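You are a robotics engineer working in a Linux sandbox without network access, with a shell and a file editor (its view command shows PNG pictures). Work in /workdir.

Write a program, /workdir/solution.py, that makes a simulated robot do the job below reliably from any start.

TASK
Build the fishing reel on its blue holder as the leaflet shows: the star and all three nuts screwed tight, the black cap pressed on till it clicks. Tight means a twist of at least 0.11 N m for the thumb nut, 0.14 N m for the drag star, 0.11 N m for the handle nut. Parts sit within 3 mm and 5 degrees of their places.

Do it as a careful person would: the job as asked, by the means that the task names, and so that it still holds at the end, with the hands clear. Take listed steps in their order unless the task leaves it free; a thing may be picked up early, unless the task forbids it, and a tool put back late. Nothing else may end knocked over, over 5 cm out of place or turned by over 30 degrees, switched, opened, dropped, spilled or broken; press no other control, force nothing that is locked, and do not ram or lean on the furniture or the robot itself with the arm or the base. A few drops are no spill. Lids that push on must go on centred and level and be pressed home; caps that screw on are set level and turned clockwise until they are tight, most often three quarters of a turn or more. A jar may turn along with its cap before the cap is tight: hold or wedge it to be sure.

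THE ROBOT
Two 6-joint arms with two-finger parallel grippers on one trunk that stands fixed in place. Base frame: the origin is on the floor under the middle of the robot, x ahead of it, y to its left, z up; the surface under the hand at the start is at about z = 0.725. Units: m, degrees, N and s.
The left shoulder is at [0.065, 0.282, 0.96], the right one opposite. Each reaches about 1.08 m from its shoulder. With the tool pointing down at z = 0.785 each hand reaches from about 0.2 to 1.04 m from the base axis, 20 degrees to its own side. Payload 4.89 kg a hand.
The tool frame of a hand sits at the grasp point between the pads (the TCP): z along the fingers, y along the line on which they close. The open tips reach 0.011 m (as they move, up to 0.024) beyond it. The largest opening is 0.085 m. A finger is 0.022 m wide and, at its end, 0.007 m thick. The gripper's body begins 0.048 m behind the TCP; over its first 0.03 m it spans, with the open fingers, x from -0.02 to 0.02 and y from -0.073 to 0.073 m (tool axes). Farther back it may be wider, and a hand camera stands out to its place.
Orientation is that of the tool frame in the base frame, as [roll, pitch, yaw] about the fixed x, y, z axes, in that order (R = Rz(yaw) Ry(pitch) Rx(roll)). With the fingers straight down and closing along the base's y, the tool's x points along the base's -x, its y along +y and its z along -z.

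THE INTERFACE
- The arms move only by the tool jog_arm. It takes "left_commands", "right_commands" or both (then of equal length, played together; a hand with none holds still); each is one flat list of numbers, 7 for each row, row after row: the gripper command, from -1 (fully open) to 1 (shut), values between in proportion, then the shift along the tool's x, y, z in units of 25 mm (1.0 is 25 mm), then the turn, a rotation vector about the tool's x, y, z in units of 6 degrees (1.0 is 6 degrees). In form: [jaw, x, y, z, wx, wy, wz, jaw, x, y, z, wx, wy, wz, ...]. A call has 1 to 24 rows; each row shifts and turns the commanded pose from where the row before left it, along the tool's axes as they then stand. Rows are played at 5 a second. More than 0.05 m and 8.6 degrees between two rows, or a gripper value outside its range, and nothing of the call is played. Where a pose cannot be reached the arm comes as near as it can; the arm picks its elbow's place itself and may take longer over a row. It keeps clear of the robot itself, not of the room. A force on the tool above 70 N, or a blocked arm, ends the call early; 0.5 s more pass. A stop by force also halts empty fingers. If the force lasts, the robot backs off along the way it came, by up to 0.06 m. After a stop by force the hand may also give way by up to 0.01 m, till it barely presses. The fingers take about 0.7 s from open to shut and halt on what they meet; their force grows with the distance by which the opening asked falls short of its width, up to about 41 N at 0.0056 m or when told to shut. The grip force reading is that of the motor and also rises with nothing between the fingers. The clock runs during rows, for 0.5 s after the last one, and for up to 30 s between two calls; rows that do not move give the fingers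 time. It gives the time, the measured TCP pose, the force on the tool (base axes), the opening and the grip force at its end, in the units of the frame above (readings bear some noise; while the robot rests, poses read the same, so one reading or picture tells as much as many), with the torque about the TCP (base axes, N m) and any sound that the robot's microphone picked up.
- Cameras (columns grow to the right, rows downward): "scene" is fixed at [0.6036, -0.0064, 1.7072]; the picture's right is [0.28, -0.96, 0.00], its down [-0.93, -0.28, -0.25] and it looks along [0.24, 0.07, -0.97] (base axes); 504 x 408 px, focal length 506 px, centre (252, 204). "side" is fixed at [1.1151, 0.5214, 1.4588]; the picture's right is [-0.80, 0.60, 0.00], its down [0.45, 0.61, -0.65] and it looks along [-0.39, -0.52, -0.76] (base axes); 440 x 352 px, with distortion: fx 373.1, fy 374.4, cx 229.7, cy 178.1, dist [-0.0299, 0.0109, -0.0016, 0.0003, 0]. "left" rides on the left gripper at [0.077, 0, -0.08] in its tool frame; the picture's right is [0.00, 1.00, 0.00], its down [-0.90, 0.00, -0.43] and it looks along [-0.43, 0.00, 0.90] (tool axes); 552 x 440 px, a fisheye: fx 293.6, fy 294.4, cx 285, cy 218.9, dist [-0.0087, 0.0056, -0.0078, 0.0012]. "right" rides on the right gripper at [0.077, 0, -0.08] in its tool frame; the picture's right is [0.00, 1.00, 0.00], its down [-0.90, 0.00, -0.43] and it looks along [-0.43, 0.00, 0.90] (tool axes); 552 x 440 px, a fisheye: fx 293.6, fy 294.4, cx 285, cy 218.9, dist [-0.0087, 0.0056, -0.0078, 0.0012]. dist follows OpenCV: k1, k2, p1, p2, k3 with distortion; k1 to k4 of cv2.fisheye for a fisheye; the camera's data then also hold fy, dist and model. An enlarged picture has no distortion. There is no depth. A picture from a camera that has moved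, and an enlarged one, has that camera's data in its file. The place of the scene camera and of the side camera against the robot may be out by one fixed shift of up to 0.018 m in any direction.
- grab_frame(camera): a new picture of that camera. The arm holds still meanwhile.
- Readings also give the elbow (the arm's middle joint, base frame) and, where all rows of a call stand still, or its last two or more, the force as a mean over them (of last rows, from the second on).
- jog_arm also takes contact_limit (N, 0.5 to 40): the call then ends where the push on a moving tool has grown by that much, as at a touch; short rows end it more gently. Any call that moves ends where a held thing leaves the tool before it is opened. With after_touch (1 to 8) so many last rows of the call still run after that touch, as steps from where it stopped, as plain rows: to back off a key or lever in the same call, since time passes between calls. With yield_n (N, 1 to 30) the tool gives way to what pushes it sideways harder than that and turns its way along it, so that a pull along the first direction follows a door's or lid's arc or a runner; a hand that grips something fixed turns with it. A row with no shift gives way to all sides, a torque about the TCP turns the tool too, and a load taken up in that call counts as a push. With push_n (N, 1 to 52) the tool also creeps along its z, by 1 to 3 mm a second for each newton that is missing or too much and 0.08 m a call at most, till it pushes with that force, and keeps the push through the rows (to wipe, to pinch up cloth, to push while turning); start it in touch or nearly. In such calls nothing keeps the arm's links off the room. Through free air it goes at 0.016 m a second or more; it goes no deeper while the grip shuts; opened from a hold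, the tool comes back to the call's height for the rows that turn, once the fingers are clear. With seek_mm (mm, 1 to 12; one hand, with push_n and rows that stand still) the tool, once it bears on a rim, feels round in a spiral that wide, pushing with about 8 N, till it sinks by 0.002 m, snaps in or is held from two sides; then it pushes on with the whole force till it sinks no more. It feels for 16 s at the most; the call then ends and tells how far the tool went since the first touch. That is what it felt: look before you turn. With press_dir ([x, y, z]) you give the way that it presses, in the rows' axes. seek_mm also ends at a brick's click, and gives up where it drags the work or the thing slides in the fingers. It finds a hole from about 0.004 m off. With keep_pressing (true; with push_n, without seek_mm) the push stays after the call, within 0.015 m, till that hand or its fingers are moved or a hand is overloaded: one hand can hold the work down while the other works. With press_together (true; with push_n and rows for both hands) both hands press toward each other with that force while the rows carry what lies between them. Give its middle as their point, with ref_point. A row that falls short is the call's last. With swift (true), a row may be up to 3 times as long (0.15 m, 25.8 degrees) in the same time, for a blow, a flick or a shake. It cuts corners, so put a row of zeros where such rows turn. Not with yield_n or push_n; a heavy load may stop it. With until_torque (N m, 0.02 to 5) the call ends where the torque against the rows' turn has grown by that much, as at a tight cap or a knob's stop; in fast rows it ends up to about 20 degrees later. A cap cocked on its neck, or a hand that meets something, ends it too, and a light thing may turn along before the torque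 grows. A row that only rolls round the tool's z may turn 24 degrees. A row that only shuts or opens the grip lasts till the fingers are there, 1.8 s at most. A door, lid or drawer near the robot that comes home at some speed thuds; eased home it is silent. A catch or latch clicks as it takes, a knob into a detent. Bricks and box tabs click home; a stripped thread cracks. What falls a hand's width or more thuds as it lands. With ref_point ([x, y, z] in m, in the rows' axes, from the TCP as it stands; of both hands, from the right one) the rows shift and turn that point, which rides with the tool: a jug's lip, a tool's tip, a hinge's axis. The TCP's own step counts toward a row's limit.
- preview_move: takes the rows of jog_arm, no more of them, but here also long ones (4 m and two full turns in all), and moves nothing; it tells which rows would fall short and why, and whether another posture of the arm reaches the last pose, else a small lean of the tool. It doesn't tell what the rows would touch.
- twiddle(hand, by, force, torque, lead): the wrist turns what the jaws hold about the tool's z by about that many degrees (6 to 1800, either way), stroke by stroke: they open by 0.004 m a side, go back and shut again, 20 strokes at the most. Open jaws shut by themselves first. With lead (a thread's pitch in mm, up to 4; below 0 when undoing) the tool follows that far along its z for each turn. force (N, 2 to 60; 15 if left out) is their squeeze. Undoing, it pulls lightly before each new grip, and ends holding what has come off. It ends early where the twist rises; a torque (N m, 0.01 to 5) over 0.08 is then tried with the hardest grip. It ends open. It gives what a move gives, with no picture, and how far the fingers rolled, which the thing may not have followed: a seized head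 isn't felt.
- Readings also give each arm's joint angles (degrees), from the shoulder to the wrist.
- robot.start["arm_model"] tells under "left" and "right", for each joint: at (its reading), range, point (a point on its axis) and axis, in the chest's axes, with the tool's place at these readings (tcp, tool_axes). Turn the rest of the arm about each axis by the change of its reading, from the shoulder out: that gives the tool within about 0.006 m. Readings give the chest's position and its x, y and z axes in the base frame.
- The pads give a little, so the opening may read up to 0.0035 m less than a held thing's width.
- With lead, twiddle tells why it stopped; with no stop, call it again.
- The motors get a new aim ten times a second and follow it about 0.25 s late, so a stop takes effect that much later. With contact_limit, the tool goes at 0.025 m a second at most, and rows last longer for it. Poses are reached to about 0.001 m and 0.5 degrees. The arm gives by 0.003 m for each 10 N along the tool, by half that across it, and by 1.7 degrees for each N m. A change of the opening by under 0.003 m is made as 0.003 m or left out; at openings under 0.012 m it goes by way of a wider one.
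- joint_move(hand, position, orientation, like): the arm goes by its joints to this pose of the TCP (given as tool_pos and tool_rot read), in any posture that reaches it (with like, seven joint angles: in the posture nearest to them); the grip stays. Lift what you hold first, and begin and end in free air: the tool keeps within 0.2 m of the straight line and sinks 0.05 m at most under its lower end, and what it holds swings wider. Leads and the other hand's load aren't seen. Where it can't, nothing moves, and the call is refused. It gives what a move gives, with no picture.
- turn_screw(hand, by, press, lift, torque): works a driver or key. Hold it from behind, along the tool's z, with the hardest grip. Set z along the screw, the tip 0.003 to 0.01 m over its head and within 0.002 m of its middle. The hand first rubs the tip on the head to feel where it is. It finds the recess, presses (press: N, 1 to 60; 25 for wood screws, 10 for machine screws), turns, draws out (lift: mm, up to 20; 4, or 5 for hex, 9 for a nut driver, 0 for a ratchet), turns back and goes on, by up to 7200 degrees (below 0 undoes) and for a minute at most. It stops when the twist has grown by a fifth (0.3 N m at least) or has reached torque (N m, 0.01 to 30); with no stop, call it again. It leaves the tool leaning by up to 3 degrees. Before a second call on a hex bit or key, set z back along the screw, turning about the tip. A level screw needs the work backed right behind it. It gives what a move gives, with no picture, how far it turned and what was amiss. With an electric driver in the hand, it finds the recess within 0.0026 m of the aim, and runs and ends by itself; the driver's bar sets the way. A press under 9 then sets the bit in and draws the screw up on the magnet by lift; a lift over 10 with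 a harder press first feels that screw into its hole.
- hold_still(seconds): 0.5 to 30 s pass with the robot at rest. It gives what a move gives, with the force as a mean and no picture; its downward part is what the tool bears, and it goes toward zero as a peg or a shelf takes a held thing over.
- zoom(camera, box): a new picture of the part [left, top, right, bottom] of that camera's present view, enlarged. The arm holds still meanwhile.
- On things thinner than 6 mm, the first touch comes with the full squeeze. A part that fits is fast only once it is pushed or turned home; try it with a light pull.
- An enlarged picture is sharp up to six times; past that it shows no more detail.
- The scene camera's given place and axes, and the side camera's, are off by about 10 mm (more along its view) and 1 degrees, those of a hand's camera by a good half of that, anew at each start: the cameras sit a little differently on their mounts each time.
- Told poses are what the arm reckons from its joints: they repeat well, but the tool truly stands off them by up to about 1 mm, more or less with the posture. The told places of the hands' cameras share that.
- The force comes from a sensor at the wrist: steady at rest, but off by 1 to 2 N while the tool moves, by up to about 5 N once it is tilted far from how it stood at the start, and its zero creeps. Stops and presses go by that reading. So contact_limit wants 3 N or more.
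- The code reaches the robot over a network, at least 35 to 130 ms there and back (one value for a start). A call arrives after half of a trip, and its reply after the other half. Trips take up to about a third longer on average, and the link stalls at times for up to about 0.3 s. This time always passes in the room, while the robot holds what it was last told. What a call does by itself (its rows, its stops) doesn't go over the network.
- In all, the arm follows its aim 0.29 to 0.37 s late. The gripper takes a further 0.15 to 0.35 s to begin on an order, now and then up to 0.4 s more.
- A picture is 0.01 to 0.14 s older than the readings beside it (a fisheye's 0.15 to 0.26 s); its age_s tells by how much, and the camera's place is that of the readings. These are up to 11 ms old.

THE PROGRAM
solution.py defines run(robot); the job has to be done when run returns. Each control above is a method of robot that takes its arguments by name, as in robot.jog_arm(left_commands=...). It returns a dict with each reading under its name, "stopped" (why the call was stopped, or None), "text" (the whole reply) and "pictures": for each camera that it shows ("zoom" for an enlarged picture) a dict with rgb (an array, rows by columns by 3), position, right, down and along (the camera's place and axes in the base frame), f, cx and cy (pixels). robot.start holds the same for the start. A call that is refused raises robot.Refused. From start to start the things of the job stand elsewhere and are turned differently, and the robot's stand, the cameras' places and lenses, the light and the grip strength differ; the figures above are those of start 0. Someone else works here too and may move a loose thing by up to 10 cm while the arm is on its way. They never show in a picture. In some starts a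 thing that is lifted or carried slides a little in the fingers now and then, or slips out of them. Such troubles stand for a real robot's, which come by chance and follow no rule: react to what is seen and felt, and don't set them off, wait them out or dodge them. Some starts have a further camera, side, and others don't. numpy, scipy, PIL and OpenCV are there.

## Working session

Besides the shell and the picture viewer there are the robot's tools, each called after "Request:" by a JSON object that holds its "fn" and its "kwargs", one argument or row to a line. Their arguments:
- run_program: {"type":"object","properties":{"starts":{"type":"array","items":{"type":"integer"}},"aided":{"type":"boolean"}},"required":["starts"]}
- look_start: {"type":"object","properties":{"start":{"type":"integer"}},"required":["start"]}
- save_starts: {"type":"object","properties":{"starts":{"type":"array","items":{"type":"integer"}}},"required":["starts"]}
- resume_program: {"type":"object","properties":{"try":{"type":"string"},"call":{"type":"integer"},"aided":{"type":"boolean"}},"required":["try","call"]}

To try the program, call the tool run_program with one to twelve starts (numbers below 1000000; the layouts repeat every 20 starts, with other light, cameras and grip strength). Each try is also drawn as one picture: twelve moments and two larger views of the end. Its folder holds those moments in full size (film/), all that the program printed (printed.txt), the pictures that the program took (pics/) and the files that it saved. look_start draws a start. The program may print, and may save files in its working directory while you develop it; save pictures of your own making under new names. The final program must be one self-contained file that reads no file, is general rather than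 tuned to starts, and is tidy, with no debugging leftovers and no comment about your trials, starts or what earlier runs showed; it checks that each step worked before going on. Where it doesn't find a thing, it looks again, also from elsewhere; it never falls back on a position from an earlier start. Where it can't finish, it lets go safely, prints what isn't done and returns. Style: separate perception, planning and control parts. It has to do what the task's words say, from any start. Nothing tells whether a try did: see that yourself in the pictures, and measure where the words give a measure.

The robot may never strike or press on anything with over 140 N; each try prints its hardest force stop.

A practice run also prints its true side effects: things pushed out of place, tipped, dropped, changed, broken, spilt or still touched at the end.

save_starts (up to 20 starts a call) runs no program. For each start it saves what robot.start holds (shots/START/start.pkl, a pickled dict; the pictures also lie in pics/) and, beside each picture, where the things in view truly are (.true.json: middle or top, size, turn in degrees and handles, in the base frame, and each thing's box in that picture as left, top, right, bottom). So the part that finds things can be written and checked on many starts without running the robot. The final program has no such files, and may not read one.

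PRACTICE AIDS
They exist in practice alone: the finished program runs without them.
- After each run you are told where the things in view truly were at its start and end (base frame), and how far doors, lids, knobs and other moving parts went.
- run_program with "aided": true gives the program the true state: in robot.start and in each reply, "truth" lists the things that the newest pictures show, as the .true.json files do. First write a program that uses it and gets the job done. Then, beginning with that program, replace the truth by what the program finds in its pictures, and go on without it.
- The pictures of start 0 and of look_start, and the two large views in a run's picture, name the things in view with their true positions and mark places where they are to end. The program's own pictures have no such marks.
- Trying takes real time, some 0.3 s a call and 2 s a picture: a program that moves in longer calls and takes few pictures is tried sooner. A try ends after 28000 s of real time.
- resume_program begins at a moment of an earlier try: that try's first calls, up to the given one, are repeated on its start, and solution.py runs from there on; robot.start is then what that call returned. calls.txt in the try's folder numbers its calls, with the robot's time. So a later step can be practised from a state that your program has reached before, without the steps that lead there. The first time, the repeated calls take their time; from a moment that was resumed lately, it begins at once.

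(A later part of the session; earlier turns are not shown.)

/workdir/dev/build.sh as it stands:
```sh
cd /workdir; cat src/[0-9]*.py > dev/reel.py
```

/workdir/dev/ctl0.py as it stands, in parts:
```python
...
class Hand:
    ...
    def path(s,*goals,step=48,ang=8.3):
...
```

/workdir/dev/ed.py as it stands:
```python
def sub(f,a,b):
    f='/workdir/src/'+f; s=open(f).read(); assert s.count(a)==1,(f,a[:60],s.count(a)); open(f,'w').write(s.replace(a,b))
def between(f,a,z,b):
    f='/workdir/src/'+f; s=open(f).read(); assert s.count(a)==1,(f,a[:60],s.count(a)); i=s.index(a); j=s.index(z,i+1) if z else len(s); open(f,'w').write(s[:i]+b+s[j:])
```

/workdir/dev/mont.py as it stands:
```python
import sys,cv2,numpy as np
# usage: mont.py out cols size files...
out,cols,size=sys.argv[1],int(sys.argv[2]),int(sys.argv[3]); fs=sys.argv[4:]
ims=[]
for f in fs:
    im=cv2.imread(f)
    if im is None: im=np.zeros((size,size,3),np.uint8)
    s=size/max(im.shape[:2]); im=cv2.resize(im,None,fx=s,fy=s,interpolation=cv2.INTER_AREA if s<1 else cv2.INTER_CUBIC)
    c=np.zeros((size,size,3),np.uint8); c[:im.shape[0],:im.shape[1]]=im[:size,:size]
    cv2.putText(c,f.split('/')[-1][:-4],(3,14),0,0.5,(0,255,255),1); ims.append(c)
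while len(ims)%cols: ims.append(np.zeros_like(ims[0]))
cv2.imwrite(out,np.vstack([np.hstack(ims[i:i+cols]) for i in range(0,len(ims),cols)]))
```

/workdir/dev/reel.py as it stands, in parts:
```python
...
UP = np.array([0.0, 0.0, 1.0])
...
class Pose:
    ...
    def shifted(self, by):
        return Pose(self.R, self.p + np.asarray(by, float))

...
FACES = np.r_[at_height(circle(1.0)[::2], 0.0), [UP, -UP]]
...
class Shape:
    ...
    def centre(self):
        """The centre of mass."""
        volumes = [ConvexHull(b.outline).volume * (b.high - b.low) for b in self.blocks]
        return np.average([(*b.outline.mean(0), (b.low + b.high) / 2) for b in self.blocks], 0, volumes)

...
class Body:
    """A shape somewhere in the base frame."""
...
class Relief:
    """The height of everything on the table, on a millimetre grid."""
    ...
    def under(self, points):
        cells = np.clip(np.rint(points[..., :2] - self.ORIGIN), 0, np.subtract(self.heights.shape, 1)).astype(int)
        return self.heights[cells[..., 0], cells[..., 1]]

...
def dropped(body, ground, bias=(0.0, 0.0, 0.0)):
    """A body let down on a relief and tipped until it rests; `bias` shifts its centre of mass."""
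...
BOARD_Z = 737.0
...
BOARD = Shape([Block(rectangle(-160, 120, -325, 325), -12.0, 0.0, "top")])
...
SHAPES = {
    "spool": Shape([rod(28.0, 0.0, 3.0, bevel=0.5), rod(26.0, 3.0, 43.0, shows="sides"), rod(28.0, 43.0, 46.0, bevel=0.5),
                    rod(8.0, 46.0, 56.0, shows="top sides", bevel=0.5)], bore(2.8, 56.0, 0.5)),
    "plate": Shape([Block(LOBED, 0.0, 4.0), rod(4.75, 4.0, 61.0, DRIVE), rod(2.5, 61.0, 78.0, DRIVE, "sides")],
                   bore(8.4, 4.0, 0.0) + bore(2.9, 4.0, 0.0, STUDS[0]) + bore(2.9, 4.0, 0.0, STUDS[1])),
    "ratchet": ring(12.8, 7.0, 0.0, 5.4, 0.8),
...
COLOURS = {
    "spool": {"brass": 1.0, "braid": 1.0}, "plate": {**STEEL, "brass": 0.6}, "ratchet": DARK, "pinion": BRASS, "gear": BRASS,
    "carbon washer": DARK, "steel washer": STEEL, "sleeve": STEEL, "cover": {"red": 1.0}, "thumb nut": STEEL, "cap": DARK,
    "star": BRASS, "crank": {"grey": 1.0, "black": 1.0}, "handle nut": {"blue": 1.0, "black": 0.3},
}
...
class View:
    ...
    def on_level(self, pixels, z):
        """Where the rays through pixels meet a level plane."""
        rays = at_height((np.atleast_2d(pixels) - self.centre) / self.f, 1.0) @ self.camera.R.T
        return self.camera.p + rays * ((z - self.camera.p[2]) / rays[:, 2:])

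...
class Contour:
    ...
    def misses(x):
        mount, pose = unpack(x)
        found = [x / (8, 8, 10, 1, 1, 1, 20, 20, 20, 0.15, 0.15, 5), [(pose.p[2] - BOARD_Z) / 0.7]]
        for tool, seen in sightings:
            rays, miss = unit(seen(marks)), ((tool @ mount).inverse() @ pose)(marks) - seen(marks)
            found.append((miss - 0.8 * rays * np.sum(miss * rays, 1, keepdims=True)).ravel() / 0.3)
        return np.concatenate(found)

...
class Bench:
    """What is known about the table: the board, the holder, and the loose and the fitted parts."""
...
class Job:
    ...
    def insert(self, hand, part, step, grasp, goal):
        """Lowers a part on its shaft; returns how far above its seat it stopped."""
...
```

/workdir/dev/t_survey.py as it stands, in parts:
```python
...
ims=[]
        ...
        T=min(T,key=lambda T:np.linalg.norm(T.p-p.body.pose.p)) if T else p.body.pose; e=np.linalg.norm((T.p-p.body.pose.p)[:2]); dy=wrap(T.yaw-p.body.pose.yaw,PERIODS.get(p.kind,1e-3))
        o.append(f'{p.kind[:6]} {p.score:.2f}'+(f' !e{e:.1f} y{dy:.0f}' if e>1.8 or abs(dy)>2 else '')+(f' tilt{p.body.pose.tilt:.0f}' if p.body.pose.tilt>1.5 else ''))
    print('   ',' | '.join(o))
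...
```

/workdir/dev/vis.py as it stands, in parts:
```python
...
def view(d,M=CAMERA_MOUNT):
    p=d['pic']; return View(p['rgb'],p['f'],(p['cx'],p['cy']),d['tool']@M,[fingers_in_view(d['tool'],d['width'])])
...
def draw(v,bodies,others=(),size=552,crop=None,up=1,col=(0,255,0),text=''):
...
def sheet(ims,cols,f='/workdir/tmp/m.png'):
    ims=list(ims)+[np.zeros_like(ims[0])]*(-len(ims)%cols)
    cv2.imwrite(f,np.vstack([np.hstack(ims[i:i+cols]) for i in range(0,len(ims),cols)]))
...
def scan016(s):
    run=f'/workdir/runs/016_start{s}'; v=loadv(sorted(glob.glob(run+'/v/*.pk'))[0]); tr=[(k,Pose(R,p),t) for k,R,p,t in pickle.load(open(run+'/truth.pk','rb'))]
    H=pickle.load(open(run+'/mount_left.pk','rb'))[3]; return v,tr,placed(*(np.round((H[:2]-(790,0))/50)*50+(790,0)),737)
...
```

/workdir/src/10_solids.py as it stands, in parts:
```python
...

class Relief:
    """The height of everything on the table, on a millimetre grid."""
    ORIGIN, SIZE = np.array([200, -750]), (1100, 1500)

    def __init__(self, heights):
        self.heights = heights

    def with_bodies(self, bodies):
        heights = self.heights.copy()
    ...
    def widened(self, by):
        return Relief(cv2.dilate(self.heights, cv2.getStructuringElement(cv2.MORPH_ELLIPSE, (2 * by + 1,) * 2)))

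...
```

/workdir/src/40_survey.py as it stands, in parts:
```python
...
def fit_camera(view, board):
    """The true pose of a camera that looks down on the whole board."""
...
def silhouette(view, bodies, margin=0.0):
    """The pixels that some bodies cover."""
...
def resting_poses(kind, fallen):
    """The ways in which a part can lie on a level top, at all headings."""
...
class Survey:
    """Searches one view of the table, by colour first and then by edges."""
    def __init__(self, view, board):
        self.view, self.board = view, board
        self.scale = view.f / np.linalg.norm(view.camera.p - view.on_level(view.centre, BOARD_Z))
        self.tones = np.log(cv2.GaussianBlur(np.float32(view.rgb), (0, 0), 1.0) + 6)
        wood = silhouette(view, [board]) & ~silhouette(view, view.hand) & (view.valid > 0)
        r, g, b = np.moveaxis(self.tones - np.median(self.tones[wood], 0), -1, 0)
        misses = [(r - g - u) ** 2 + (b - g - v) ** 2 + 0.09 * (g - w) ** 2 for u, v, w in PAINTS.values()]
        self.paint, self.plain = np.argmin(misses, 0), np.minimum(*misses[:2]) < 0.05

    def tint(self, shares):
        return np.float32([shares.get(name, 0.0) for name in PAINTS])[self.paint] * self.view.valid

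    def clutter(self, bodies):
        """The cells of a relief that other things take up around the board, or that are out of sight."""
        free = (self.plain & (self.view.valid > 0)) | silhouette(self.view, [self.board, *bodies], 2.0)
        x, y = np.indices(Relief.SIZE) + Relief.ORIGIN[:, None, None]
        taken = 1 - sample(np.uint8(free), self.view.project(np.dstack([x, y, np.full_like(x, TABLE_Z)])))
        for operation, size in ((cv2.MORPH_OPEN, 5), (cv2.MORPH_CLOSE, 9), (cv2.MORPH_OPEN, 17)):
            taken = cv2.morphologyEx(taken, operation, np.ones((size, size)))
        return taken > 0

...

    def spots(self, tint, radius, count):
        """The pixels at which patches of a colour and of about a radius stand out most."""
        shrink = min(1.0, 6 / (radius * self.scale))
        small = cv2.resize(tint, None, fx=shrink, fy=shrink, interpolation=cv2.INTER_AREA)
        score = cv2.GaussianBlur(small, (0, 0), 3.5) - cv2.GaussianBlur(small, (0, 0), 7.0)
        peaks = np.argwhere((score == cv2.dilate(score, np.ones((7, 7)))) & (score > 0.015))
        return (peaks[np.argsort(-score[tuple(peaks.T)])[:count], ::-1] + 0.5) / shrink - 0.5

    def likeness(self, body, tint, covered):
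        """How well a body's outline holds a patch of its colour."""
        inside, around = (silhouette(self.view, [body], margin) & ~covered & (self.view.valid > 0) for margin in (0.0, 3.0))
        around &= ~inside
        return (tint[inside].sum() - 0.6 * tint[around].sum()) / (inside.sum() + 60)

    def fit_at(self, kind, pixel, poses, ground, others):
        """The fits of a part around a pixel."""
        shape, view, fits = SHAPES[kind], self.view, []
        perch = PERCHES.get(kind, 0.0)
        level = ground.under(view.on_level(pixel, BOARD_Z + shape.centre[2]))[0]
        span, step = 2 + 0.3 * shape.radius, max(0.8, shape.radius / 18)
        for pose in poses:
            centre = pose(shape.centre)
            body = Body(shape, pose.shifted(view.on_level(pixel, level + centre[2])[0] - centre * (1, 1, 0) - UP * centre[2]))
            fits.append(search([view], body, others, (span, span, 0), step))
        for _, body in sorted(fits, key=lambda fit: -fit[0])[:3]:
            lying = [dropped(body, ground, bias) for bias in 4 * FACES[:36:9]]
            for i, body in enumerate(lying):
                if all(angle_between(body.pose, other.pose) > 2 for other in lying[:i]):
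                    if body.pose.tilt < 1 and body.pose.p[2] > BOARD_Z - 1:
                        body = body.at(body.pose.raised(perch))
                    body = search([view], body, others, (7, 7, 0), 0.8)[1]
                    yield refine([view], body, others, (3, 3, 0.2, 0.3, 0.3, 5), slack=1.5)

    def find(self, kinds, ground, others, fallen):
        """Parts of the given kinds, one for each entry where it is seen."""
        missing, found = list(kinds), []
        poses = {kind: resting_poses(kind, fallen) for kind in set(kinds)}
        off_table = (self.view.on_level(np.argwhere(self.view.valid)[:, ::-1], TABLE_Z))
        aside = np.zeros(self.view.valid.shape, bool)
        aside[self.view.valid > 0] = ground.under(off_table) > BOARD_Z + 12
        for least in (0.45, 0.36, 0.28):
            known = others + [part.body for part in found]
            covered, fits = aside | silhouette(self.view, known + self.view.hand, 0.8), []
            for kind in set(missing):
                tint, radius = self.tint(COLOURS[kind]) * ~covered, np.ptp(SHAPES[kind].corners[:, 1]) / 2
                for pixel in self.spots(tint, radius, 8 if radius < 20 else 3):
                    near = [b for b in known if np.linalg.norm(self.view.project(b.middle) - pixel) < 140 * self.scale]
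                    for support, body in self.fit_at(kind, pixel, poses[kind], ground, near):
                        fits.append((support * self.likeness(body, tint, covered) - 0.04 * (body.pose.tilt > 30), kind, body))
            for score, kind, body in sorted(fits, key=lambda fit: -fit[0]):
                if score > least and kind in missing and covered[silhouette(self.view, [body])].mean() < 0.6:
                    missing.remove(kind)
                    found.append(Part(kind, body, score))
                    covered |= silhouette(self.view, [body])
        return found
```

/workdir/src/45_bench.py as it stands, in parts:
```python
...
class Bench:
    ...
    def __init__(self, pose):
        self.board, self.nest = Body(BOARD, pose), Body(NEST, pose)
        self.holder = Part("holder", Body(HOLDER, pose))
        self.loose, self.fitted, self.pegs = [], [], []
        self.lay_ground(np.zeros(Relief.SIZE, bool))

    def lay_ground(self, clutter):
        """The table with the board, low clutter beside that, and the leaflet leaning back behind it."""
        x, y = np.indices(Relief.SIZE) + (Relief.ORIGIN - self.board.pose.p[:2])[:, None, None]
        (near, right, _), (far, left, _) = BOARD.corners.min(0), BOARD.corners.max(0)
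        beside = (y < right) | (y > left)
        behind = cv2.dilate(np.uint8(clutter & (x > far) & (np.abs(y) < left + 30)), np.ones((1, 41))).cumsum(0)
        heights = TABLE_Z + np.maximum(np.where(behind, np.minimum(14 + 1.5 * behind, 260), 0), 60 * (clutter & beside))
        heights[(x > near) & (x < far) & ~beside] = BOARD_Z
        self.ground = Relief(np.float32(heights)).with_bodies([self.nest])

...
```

View /workdir/tmp/m.png

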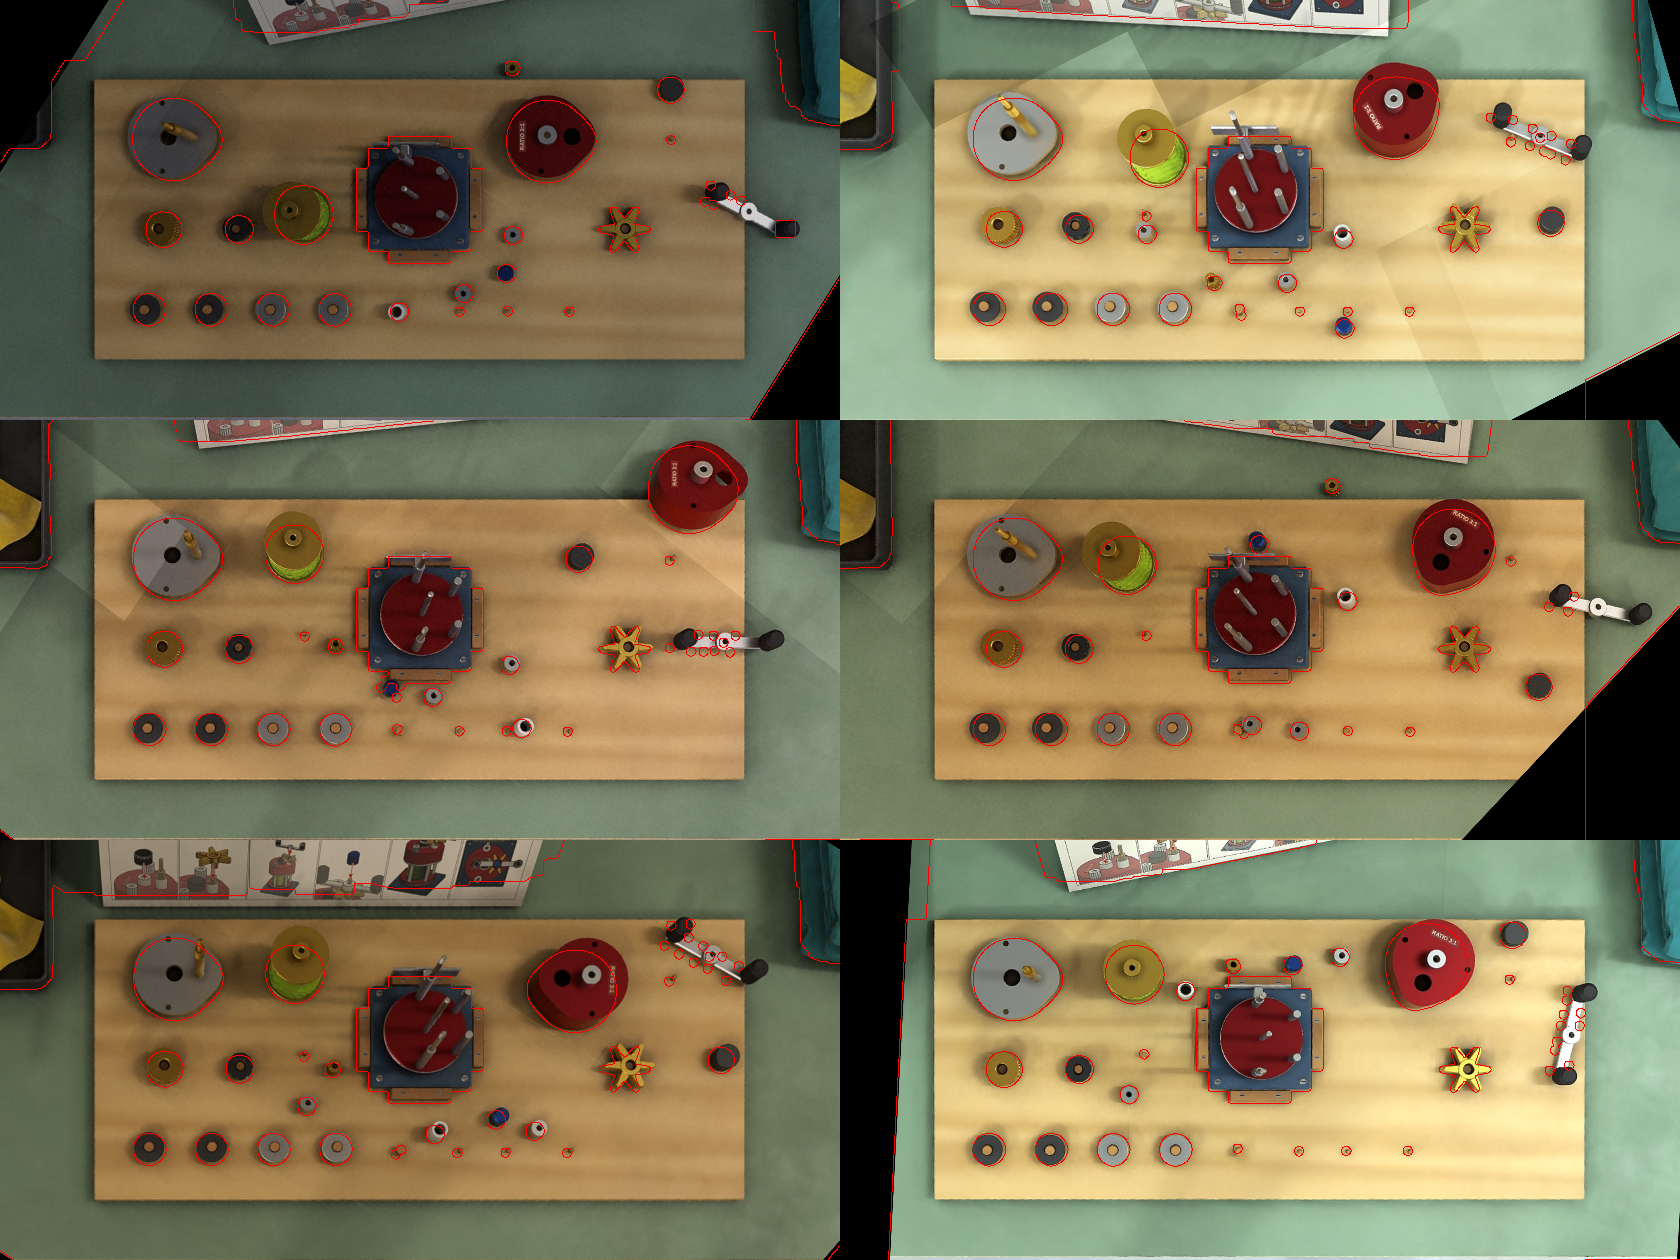

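```bash
cd /workdir/dev; python3 - <<'E'
from ed import *
sub('40_survey.py','cv2.GaussianBlur(small, (0, 0), 3.5) - cv2.GaussianBlur(small, (0, 0), 7.0)','cv2.GaussianBlur(small, (0, 0), 3.5) - 1.5 * cv2.GaussianBlur(small, (0, 0), 8.0)')
sub('40_survey.py','8 if radius < 20 else 3','8 if radius < 20 else 4')
sub('40_survey.py','''        self.paint, self.plain = np.argmin(misses, 0), np.minimum(*misses[:2]) < 0.05
''','''        self.paint = np.argmin(misses, 0)
        self.plain = (self.paint < 2) & (np.min(misses, 0) < 0.04)
''')
E
cd ..; sh dev/build.sh; python3 dev/t_survey.py 20 21 27 34 23 36 28 31 126 25 | sed -e 's/[a-z]* *0\.[5-9][0-9] | //g'; python3 -c "
import cv2; im=cv2.imread('tmp/m.png'); cv2.imwrite('tmp/m.png',im[1260:])"
```

```text
20 cam 0.81 found 16 pegs 18 cpu [0.7 0.4 5.5 0.3]
    thumb  0.46 | handle 0.44 | thumb  0.42
21 cam 0.82 found 16 pegs 17 cpu [0.6 0.4 5.3 0.3]
    handle 0.42
27 cam 0.78 found 16 pegs 16 cpu [0.6 0.4 5.7 0.3]
    thumb  0.49 | thumb  0.48 | handle 0.45
34 cam 0.84 found 16 pegs 16 cpu [0.6 0.4 5.8 0.3]
    thumb  0.43 | thumb  0.39 | handle 0.36
23 cam 0.72 found 16 pegs 9 cpu [0.6 0.4 5.5 0.3]
    thumb  0.49 | pinion 0.45 | ratche 0.45
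36 cam 0.82 found 16 pegs 17 cpu [0.6 0.4 5.7 0.3]
    thumb  0.46 | handle 0.43 | thumb  0.41
28 cam 0.78 found 15 pegs 19 cpu [0.5 0.4 6.2 0.2]
    cover 0.59 !e3.8 y-1 tilt14 | thumb  0.49 | pinion 0.47
31 cam 0.77 found 16 pegs 9 cpu [0.6 0.4 5.5 0.3]
    thumb  0.47 | thumb  0.47 | handle 0.41
126 cam 0.78 found 17 pegs 7 cpu [0.6 0.4 4.8 0.3]
    pinion 0.49 | crank 0.49 | gear 0.48 | thumb  0.46 | thumb  0.41 | handle 0.37
25 cam 0.78 found 17 pegs 16 cpu [0.6 0.4 5.8 0.3]
    pinion 0.47 | handle 0.43 | crank 0.29 !e375.2 y65
```

View /workdir/tmp/m.png

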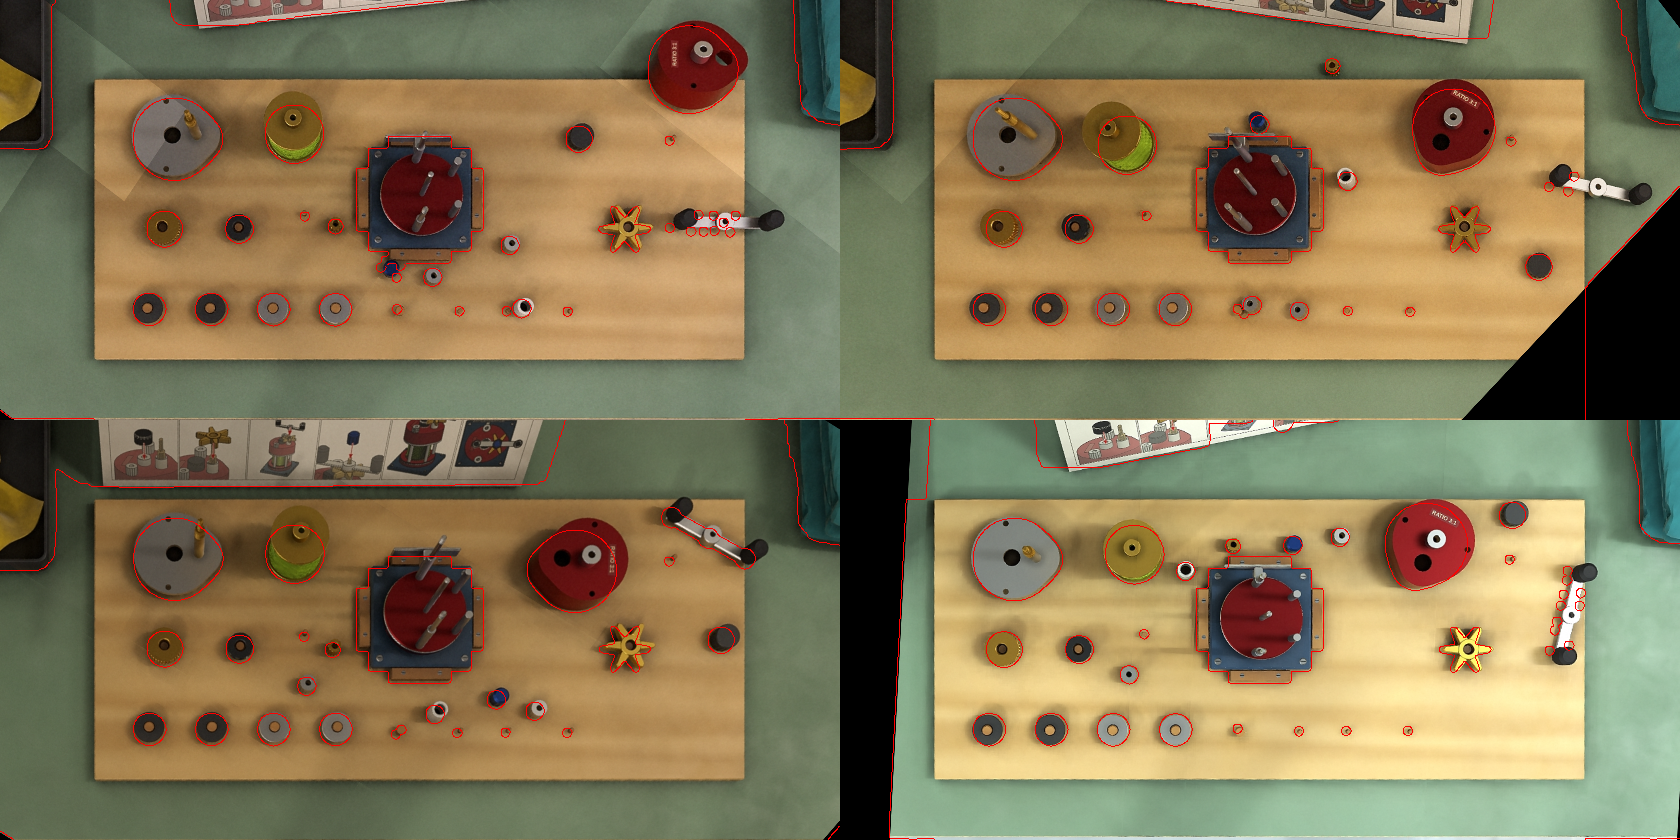

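```bash
cd /workdir/dev; python3 - <<'E'
from ed import *
sub('40_survey.py','2 + 0.3 * shape.radius','0.9 * shape.radius')
E
cd ..; sh dev/build.sh; python3 dev/t_survey.py 20 21 27 34 23 36 28 31 126 25 | sed -e 's/[a-bd-z][a-z]* *0\.[5-9][0-9] | //g' | cut -c1-200; cat > tmp/a.py <<'E'
import sys; sys.path.insert(0,'/workdir/dev')
from vis import *
v,tr,H=scan016(28); board=Body(BOARD,H); sc,v.camera=fit_camera(v,board); S=Survey(v,board); B=Bench(H); known=[B.holder.body,B.nest]
cov=silhouette(v,known,0.8); k='handle nut'; tint=S.tint(COLOURS[k])*~cov; ims=[]
for px in S.spots(tint,8,2):
    for s,b in S.fit_at(k,px,resting_poses(k,False),B.ground,known): print(px,round(s,2),round(S.likeness(b,tint,cov),2),b.pose.p-H.p,round(b.pose.tilt)); ims.append(draw(v,[b],known,size=300,crop=(b.middle,50)))
sheet(ims,4)
E
python3 tmp/a.py
```

```text
20 cam 0.81 found 16 pegs 18 cpu [0.7 0.5 8.6 0.3]
    ccccthumb  0.46 | handle 0.44 | thumb  0.42
21 cam 0.82 found 17 pegs 17 cpu [0.6 0.4 8.  0.3]
    cccchandle 0.42 | crank 0.32 !e453.6 y-75
27 cam 0.78 found 16 pegs 16 cpu [0.6 0.4 8.4 0.3]
    ccccthumb  0.49 | thumb  0.48 | handle 0.45
34 cam 0.84 found 16 pegs 16 cpu [0.6 0.4 8.1 0.3]
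    ccccthumb  0.43 | thumb  0.39 | handle 0.36
23 cam 0.72 found 16 pegs 9 cpu [0.6 0.4 8.3 0.3]
    ccccthumb  0.49 | pinion 0.45 | ratche 0.45
36 cam 0.82 found 16 pegs 17 cpu [0.6 0.4 8.5 0.3]
    ccccthumb  0.46 | handle 0.43 | thumb  0.41
28 cam 0.78 found 15 pegs 19 cpu [0.6 0.4 9.3 0.2]
    cccover 0.59 !e3.8 y-1 tilt14 | cthumb  0.49 | pinion 0.47
31 cam 0.77 found 16 pegs 9 cpu [0.6 0.4 7.9 0.3]
    ccccthumb  0.47 | thumb  0.47 | handle 0.41
126 cam 0.78 found 17 pegs 7 cpu [0.5 0.4 6.6 0.2]
    ccccpinion 0.49 | crank 0.49 | gear 0.48 | thumb  0.46 | thumb  0.41 | handle 0.37
25 cam 0.78 found 16 pegs 16 cpu [0.5 0.4 7.8 0.2]
    ccccpinion 0.47 | handle 0.43
[975.72 914.63] 0.32 0.4 [-54.73  28.11  11.96] 68
[975.72 914.63] 0.31 0.64 [-65.71  23.2   16.98] 97
[975.72 914.63] 0.31 0.68 [-59.66  27.39  10.92] 69
[975.72 914.63] 0.32 0.4 [-54.62  28.31  11.55] 68
[710.98 339.33] 0.33 0.31 [275.05 -51.12 -12.  ] 0
```

View /workdir/tmp/m.png

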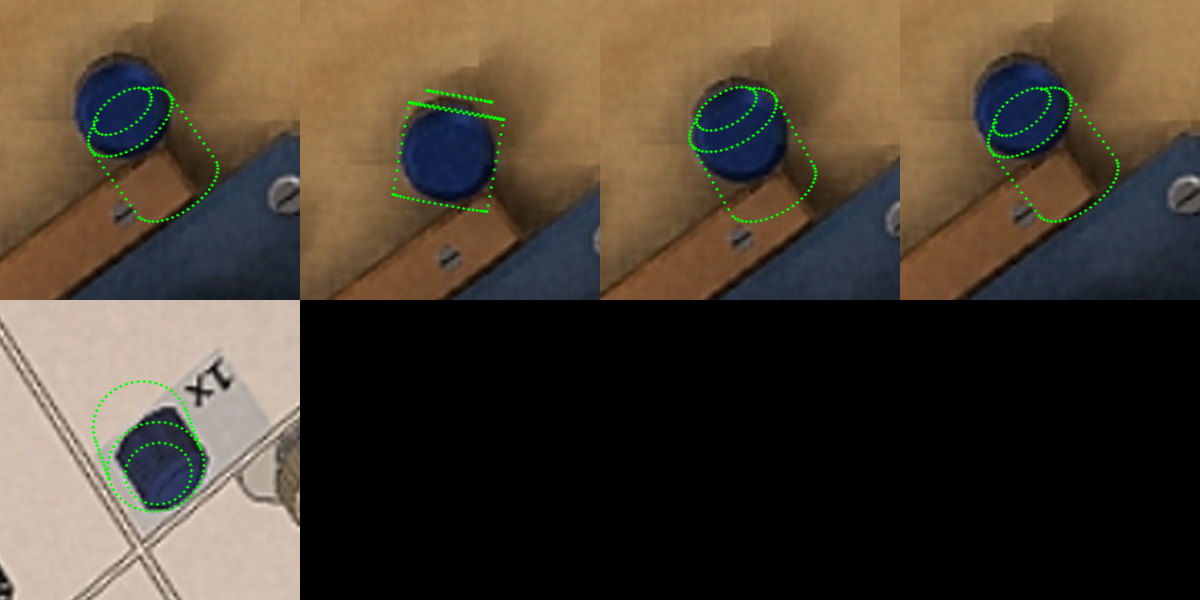

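```bash
cd /workdir/dev; python3 - <<'E'
from ed import *
sub('40_survey.py','''            lying = [dropped(body, ground, bias) for bias in 4 * FACES[:36:9]]''','''            lying = [body] + [dropped(body, ground, bias) for bias in 4 * FACES[:36:9]]''')
sub('40_survey.py','''            centre = pose(shape.centre)
            body = Body(shape, pose.shifted(view.on_level(pixel, level + centre[2])[0] - centre * (1, 1, 0) - UP * centre[2]))
''','''            centre = pose(shape.centre)
            body = Body(shape, pose.shifted(view.on_level(pixel, level + centre[2])[0] - centre))
''')
sub('40_survey.py','''        level = ground.under(view.on_level(pixel, BOARD_Z + shape.centre[2]))[0]
''','''        level = min(BOARD_Z, ground.under(view.on_level(pixel, BOARD_Z + shape.centre[2]))[0])
''')
sub('45_bench.py','''        self.lay_ground(np.zeros(Relief.SIZE, bool))
''','''        self.lay_ground(None)
''')
sub('45_bench.py','''        beside = (y < right) | (y > left)
''','''        beside = (y < right) | (y > left)
        if clutter is None:
            clutter = (x > far + 70) | (np.abs(y) > left + 85)
''')
E
cd ..; sh dev/build.sh; sed -i "s/o.append(f'{p.kind\[:6\]}/if p.score<0.42 or e>1.8 or abs(dy)>2 or p.kind=='crank' or p.body.pose.tilt>1.5: o.append(f'{p.kind[:6]}/" dev/t_survey.py; python3 dev/t_survey.py 20 21 27 34 23 36 28 31 126 25; cat > tmp/a.py <<'E'
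import sys; sys.path.insert(0,'/workdir/dev')
from vis import *
v,tr,H=scan016(20); board=Body(BOARD,H); sc,v.camera=fit_camera(v,board); S=Survey(v,board); B=Bench(H); known=[B.holder.body,B.nest]+[Body(SHAPES[k],T) for k,T,_ in tr if k!='crank']
cov=silhouette(v,known,3); k='crank'; tint=S.tint(COLOURS[k])*~cov; ims=[]; print([T.p-H.p for k,T,_ in tr if k=='crank'])
for px in S.spots(tint,51,8): print(v.on_level(px,745)-H.p)
E
python3 tmp/a.py
```

```text
20 cam 0.81 found 16 pegs 18 cpu [ 0.7  0.4 10.6  0.3]
    
21 cam 0.82 found 17 pegs 17 cpu [ 0.6  0.4 11.5  0.2]
    handle 0.42 | crank 0.32 !e453.6 y-75
27 cam 0.78 found 17 pegs 7 cpu [0.5 0.4 8.6 0.3]
    crank 0.49
34 cam 0.84 found 16 pegs 16 cpu [ 0.6  0.4 10.   0.3]
    thumb  0.39 | handle 0.36
23 cam 0.72 found 16 pegs 9 cpu [0.6 0.4 8.7 0.3]
    
36 cam 0.82 found 16 pegs 17 cpu [ 0.6  0.4 11.6  0.3]
    thumb  0.41
28 cam 0.78 found 16 pegs 15 cpu [ 0.5  0.4 10.4  0.2]
    cover 0.59 !e3.8 y-1 tilt14
31 cam 0.77 found 16 pegs 9 cpu [ 0.5  0.4 10.8  0.3]
    handle 0.41
126 cam 0.78 found 16 pegs 19 cpu [ 0.5  0.4 11.3  0.3]
    thumb  0.41 | handle 0.37
25 cam 0.78 found 17 pegs 6 cpu [0.5 0.3 8.3 0.3]
    crank 0.56
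[array([  44., -296.,    0.])]
[[162.81 390.24   8.  ]]
[[-248.47  323.93    8.  ]]
[[172.18 -84.18   8.  ]]
[[-250.84   96.69    8.  ]]
[[-252.1   151.21    8.  ]]
[[  42.13 -296.79    8.  ]]
[[ 148.2  -374.87    8.  ]]
```

```bash
cd /workdir/dev; python3 - <<'E'
from ed import *
between('40_survey.py','        off_table = ','        for least in','''        aside = self.large_things()
''')
sub('40_survey.py','''    def spots(self''','''    def large_things(self):
        """The pixels of whatever is wider than any part."""
        taken = cv2.resize(np.uint8(~self.plain), None, fx=0.25 / self.scale, fy=0.25 / self.scale, interpolation=cv2.INTER_AREA)
        taken = cv2.morphologyEx(taken, cv2.MORPH_CLOSE, disc(1))
        taken = cv2.dilate(cv2.erode(taken, disc(13), borderValue=1), disc(14))
        return cv2.resize(taken, self.plain.shape[::-1], interpolation=cv2.INTER_NEAREST) > 0

    def spots(self''')
sub('40_survey.py','''        self.plain = (self.paint < 2) & (np.min(misses, 0) < 0.04)''','''        self.plain = (self.paint < 2) & (np.min(misses, 0) < 0.04) & (view.valid > 0)''')
sub('40_survey.py','''(self.plain & (self.view.valid > 0)) | ''','''self.plain | ''')
between('40_survey.py','    def likeness(','    def fit_at','''    def likeness(self, body, tint, covered):
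        """How well a body's outline holds a patch of its colour, with nothing but board and table around it."""
        inside, rim, around = (silhouette(self.view, [body], margin) & ~covered & (self.view.valid > 0) for margin in (0, 1, 4))
        around &= ~rim
        return tint[inside].sum() / (inside.sum() + 40) - 0.6 * (~self.plain[around]).sum() / (around.sum() + 40)

''')
sub('40_survey.py','''            covered, fits = aside | silhouette(self.view, known + self.view.hand, 0.8), []''','''            covered, fits = silhouette(self.view, known + self.view.hand, 0.8), []''')
sub('40_survey.py','''self.spots(tint, radius,''','''self.spots(tint * ~aside, radius,''')
sub('40_survey.py','''8 if radius < 20 else 4''','''8 if radius < 20 else 5''')
sub('45_bench.py','''        self.lay_ground(None)
''','''        self.lay_ground(np.zeros(Relief.SIZE, bool))
''')
sub('45_bench.py','''        if clutter is None:
            clutter = (x > far + 70) | (np.abs(y) > left + 85)
''','')
sub('10_solids.py','''cv2.getStructuringElement(cv2.MORPH_ELLIPSE, (2 * by + 1,) * 2)''','disc(by)')
sub('10_solids.py','''class Relief:''','''def disc(radius):
    return cv2.getStructuringElement(cv2.MORPH_ELLIPSE, (2 * radius + 1,) * 2)


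class Relief:''')
E
cd ..; sh dev/build.sh; python3 dev/t_survey.py 20 21 27 34 23 36 28 31 126 25
```

```text
20 cam 0.81 found 17 pegs 6 cpu [0.7 0.4 7.6 0.3]
    crank 0.58 | thumb  0.42 | thumb  0.41
21 cam 0.82 found 17 pegs 6 cpu [0.6 0.4 7.4 0.3]
    crank 0.57 | handle 0.31
27 cam 0.78 found 17 pegs 7 cpu [0.6 0.4 7.3 0.3]
    crank 0.48
34 cam 0.84 found 17 pegs 10 cpu [0.6 0.4 7.3 0.3]
    crank 0.50 | thumb  0.39 | handle 0.36
23 cam 0.72 found 17 pegs 4 cpu [0.6 0.4 8.9 0.3]
    crank 0.46 !e3.0 y-1 tilt15 | pinion 0.35 | ratche 0.35
36 cam 0.82 found 17 pegs 7 cpu [0.6 0.4 7.1 0.3]
    crank 0.56 | thumb  0.41
28 cam 0.78 found 17 pegs 6 cpu [0.5 0.4 6.8 0.2]
    crank 0.57 | cover 0.54 !e3.8 y-1 tilt14
31 cam 0.77 found 17 pegs 6 cpu [0.6 0.4 7.7 0.3]
    crank 0.59 !e2.8 y-1 tilt12 | pinion 0.42 | handle 0.38
126 cam 0.78 found 17 pegs 7 cpu [0.6 0.4 7.1 0.3]
    crank 0.48 | thumb  0.42 | handle 0.37
25 cam 0.78 found 17 pegs 6 cpu [0.6 0.4 7.7 0.2]
    crank 0.56 | pinion 0.41 | handle 0.36
```

```bash
cd /workdir; ls runs/016_start2[015]/o/*crank*; python3 dev/mont.py tmp/m.png 3 552 $(ls runs/016_start2[015]/o/*crank*)
```

```text
runs/016_start20/o/0115_crank.jpg
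runs/016_start20/o/0118_crank.jpg
runs/016_start21/o/0117_crank.jpg
runs/016_start21/o/0120_crank.jpg
runs/016_start25/o/0110_crank.jpg
runs/016_start25/o/0113_crank.jpg
```

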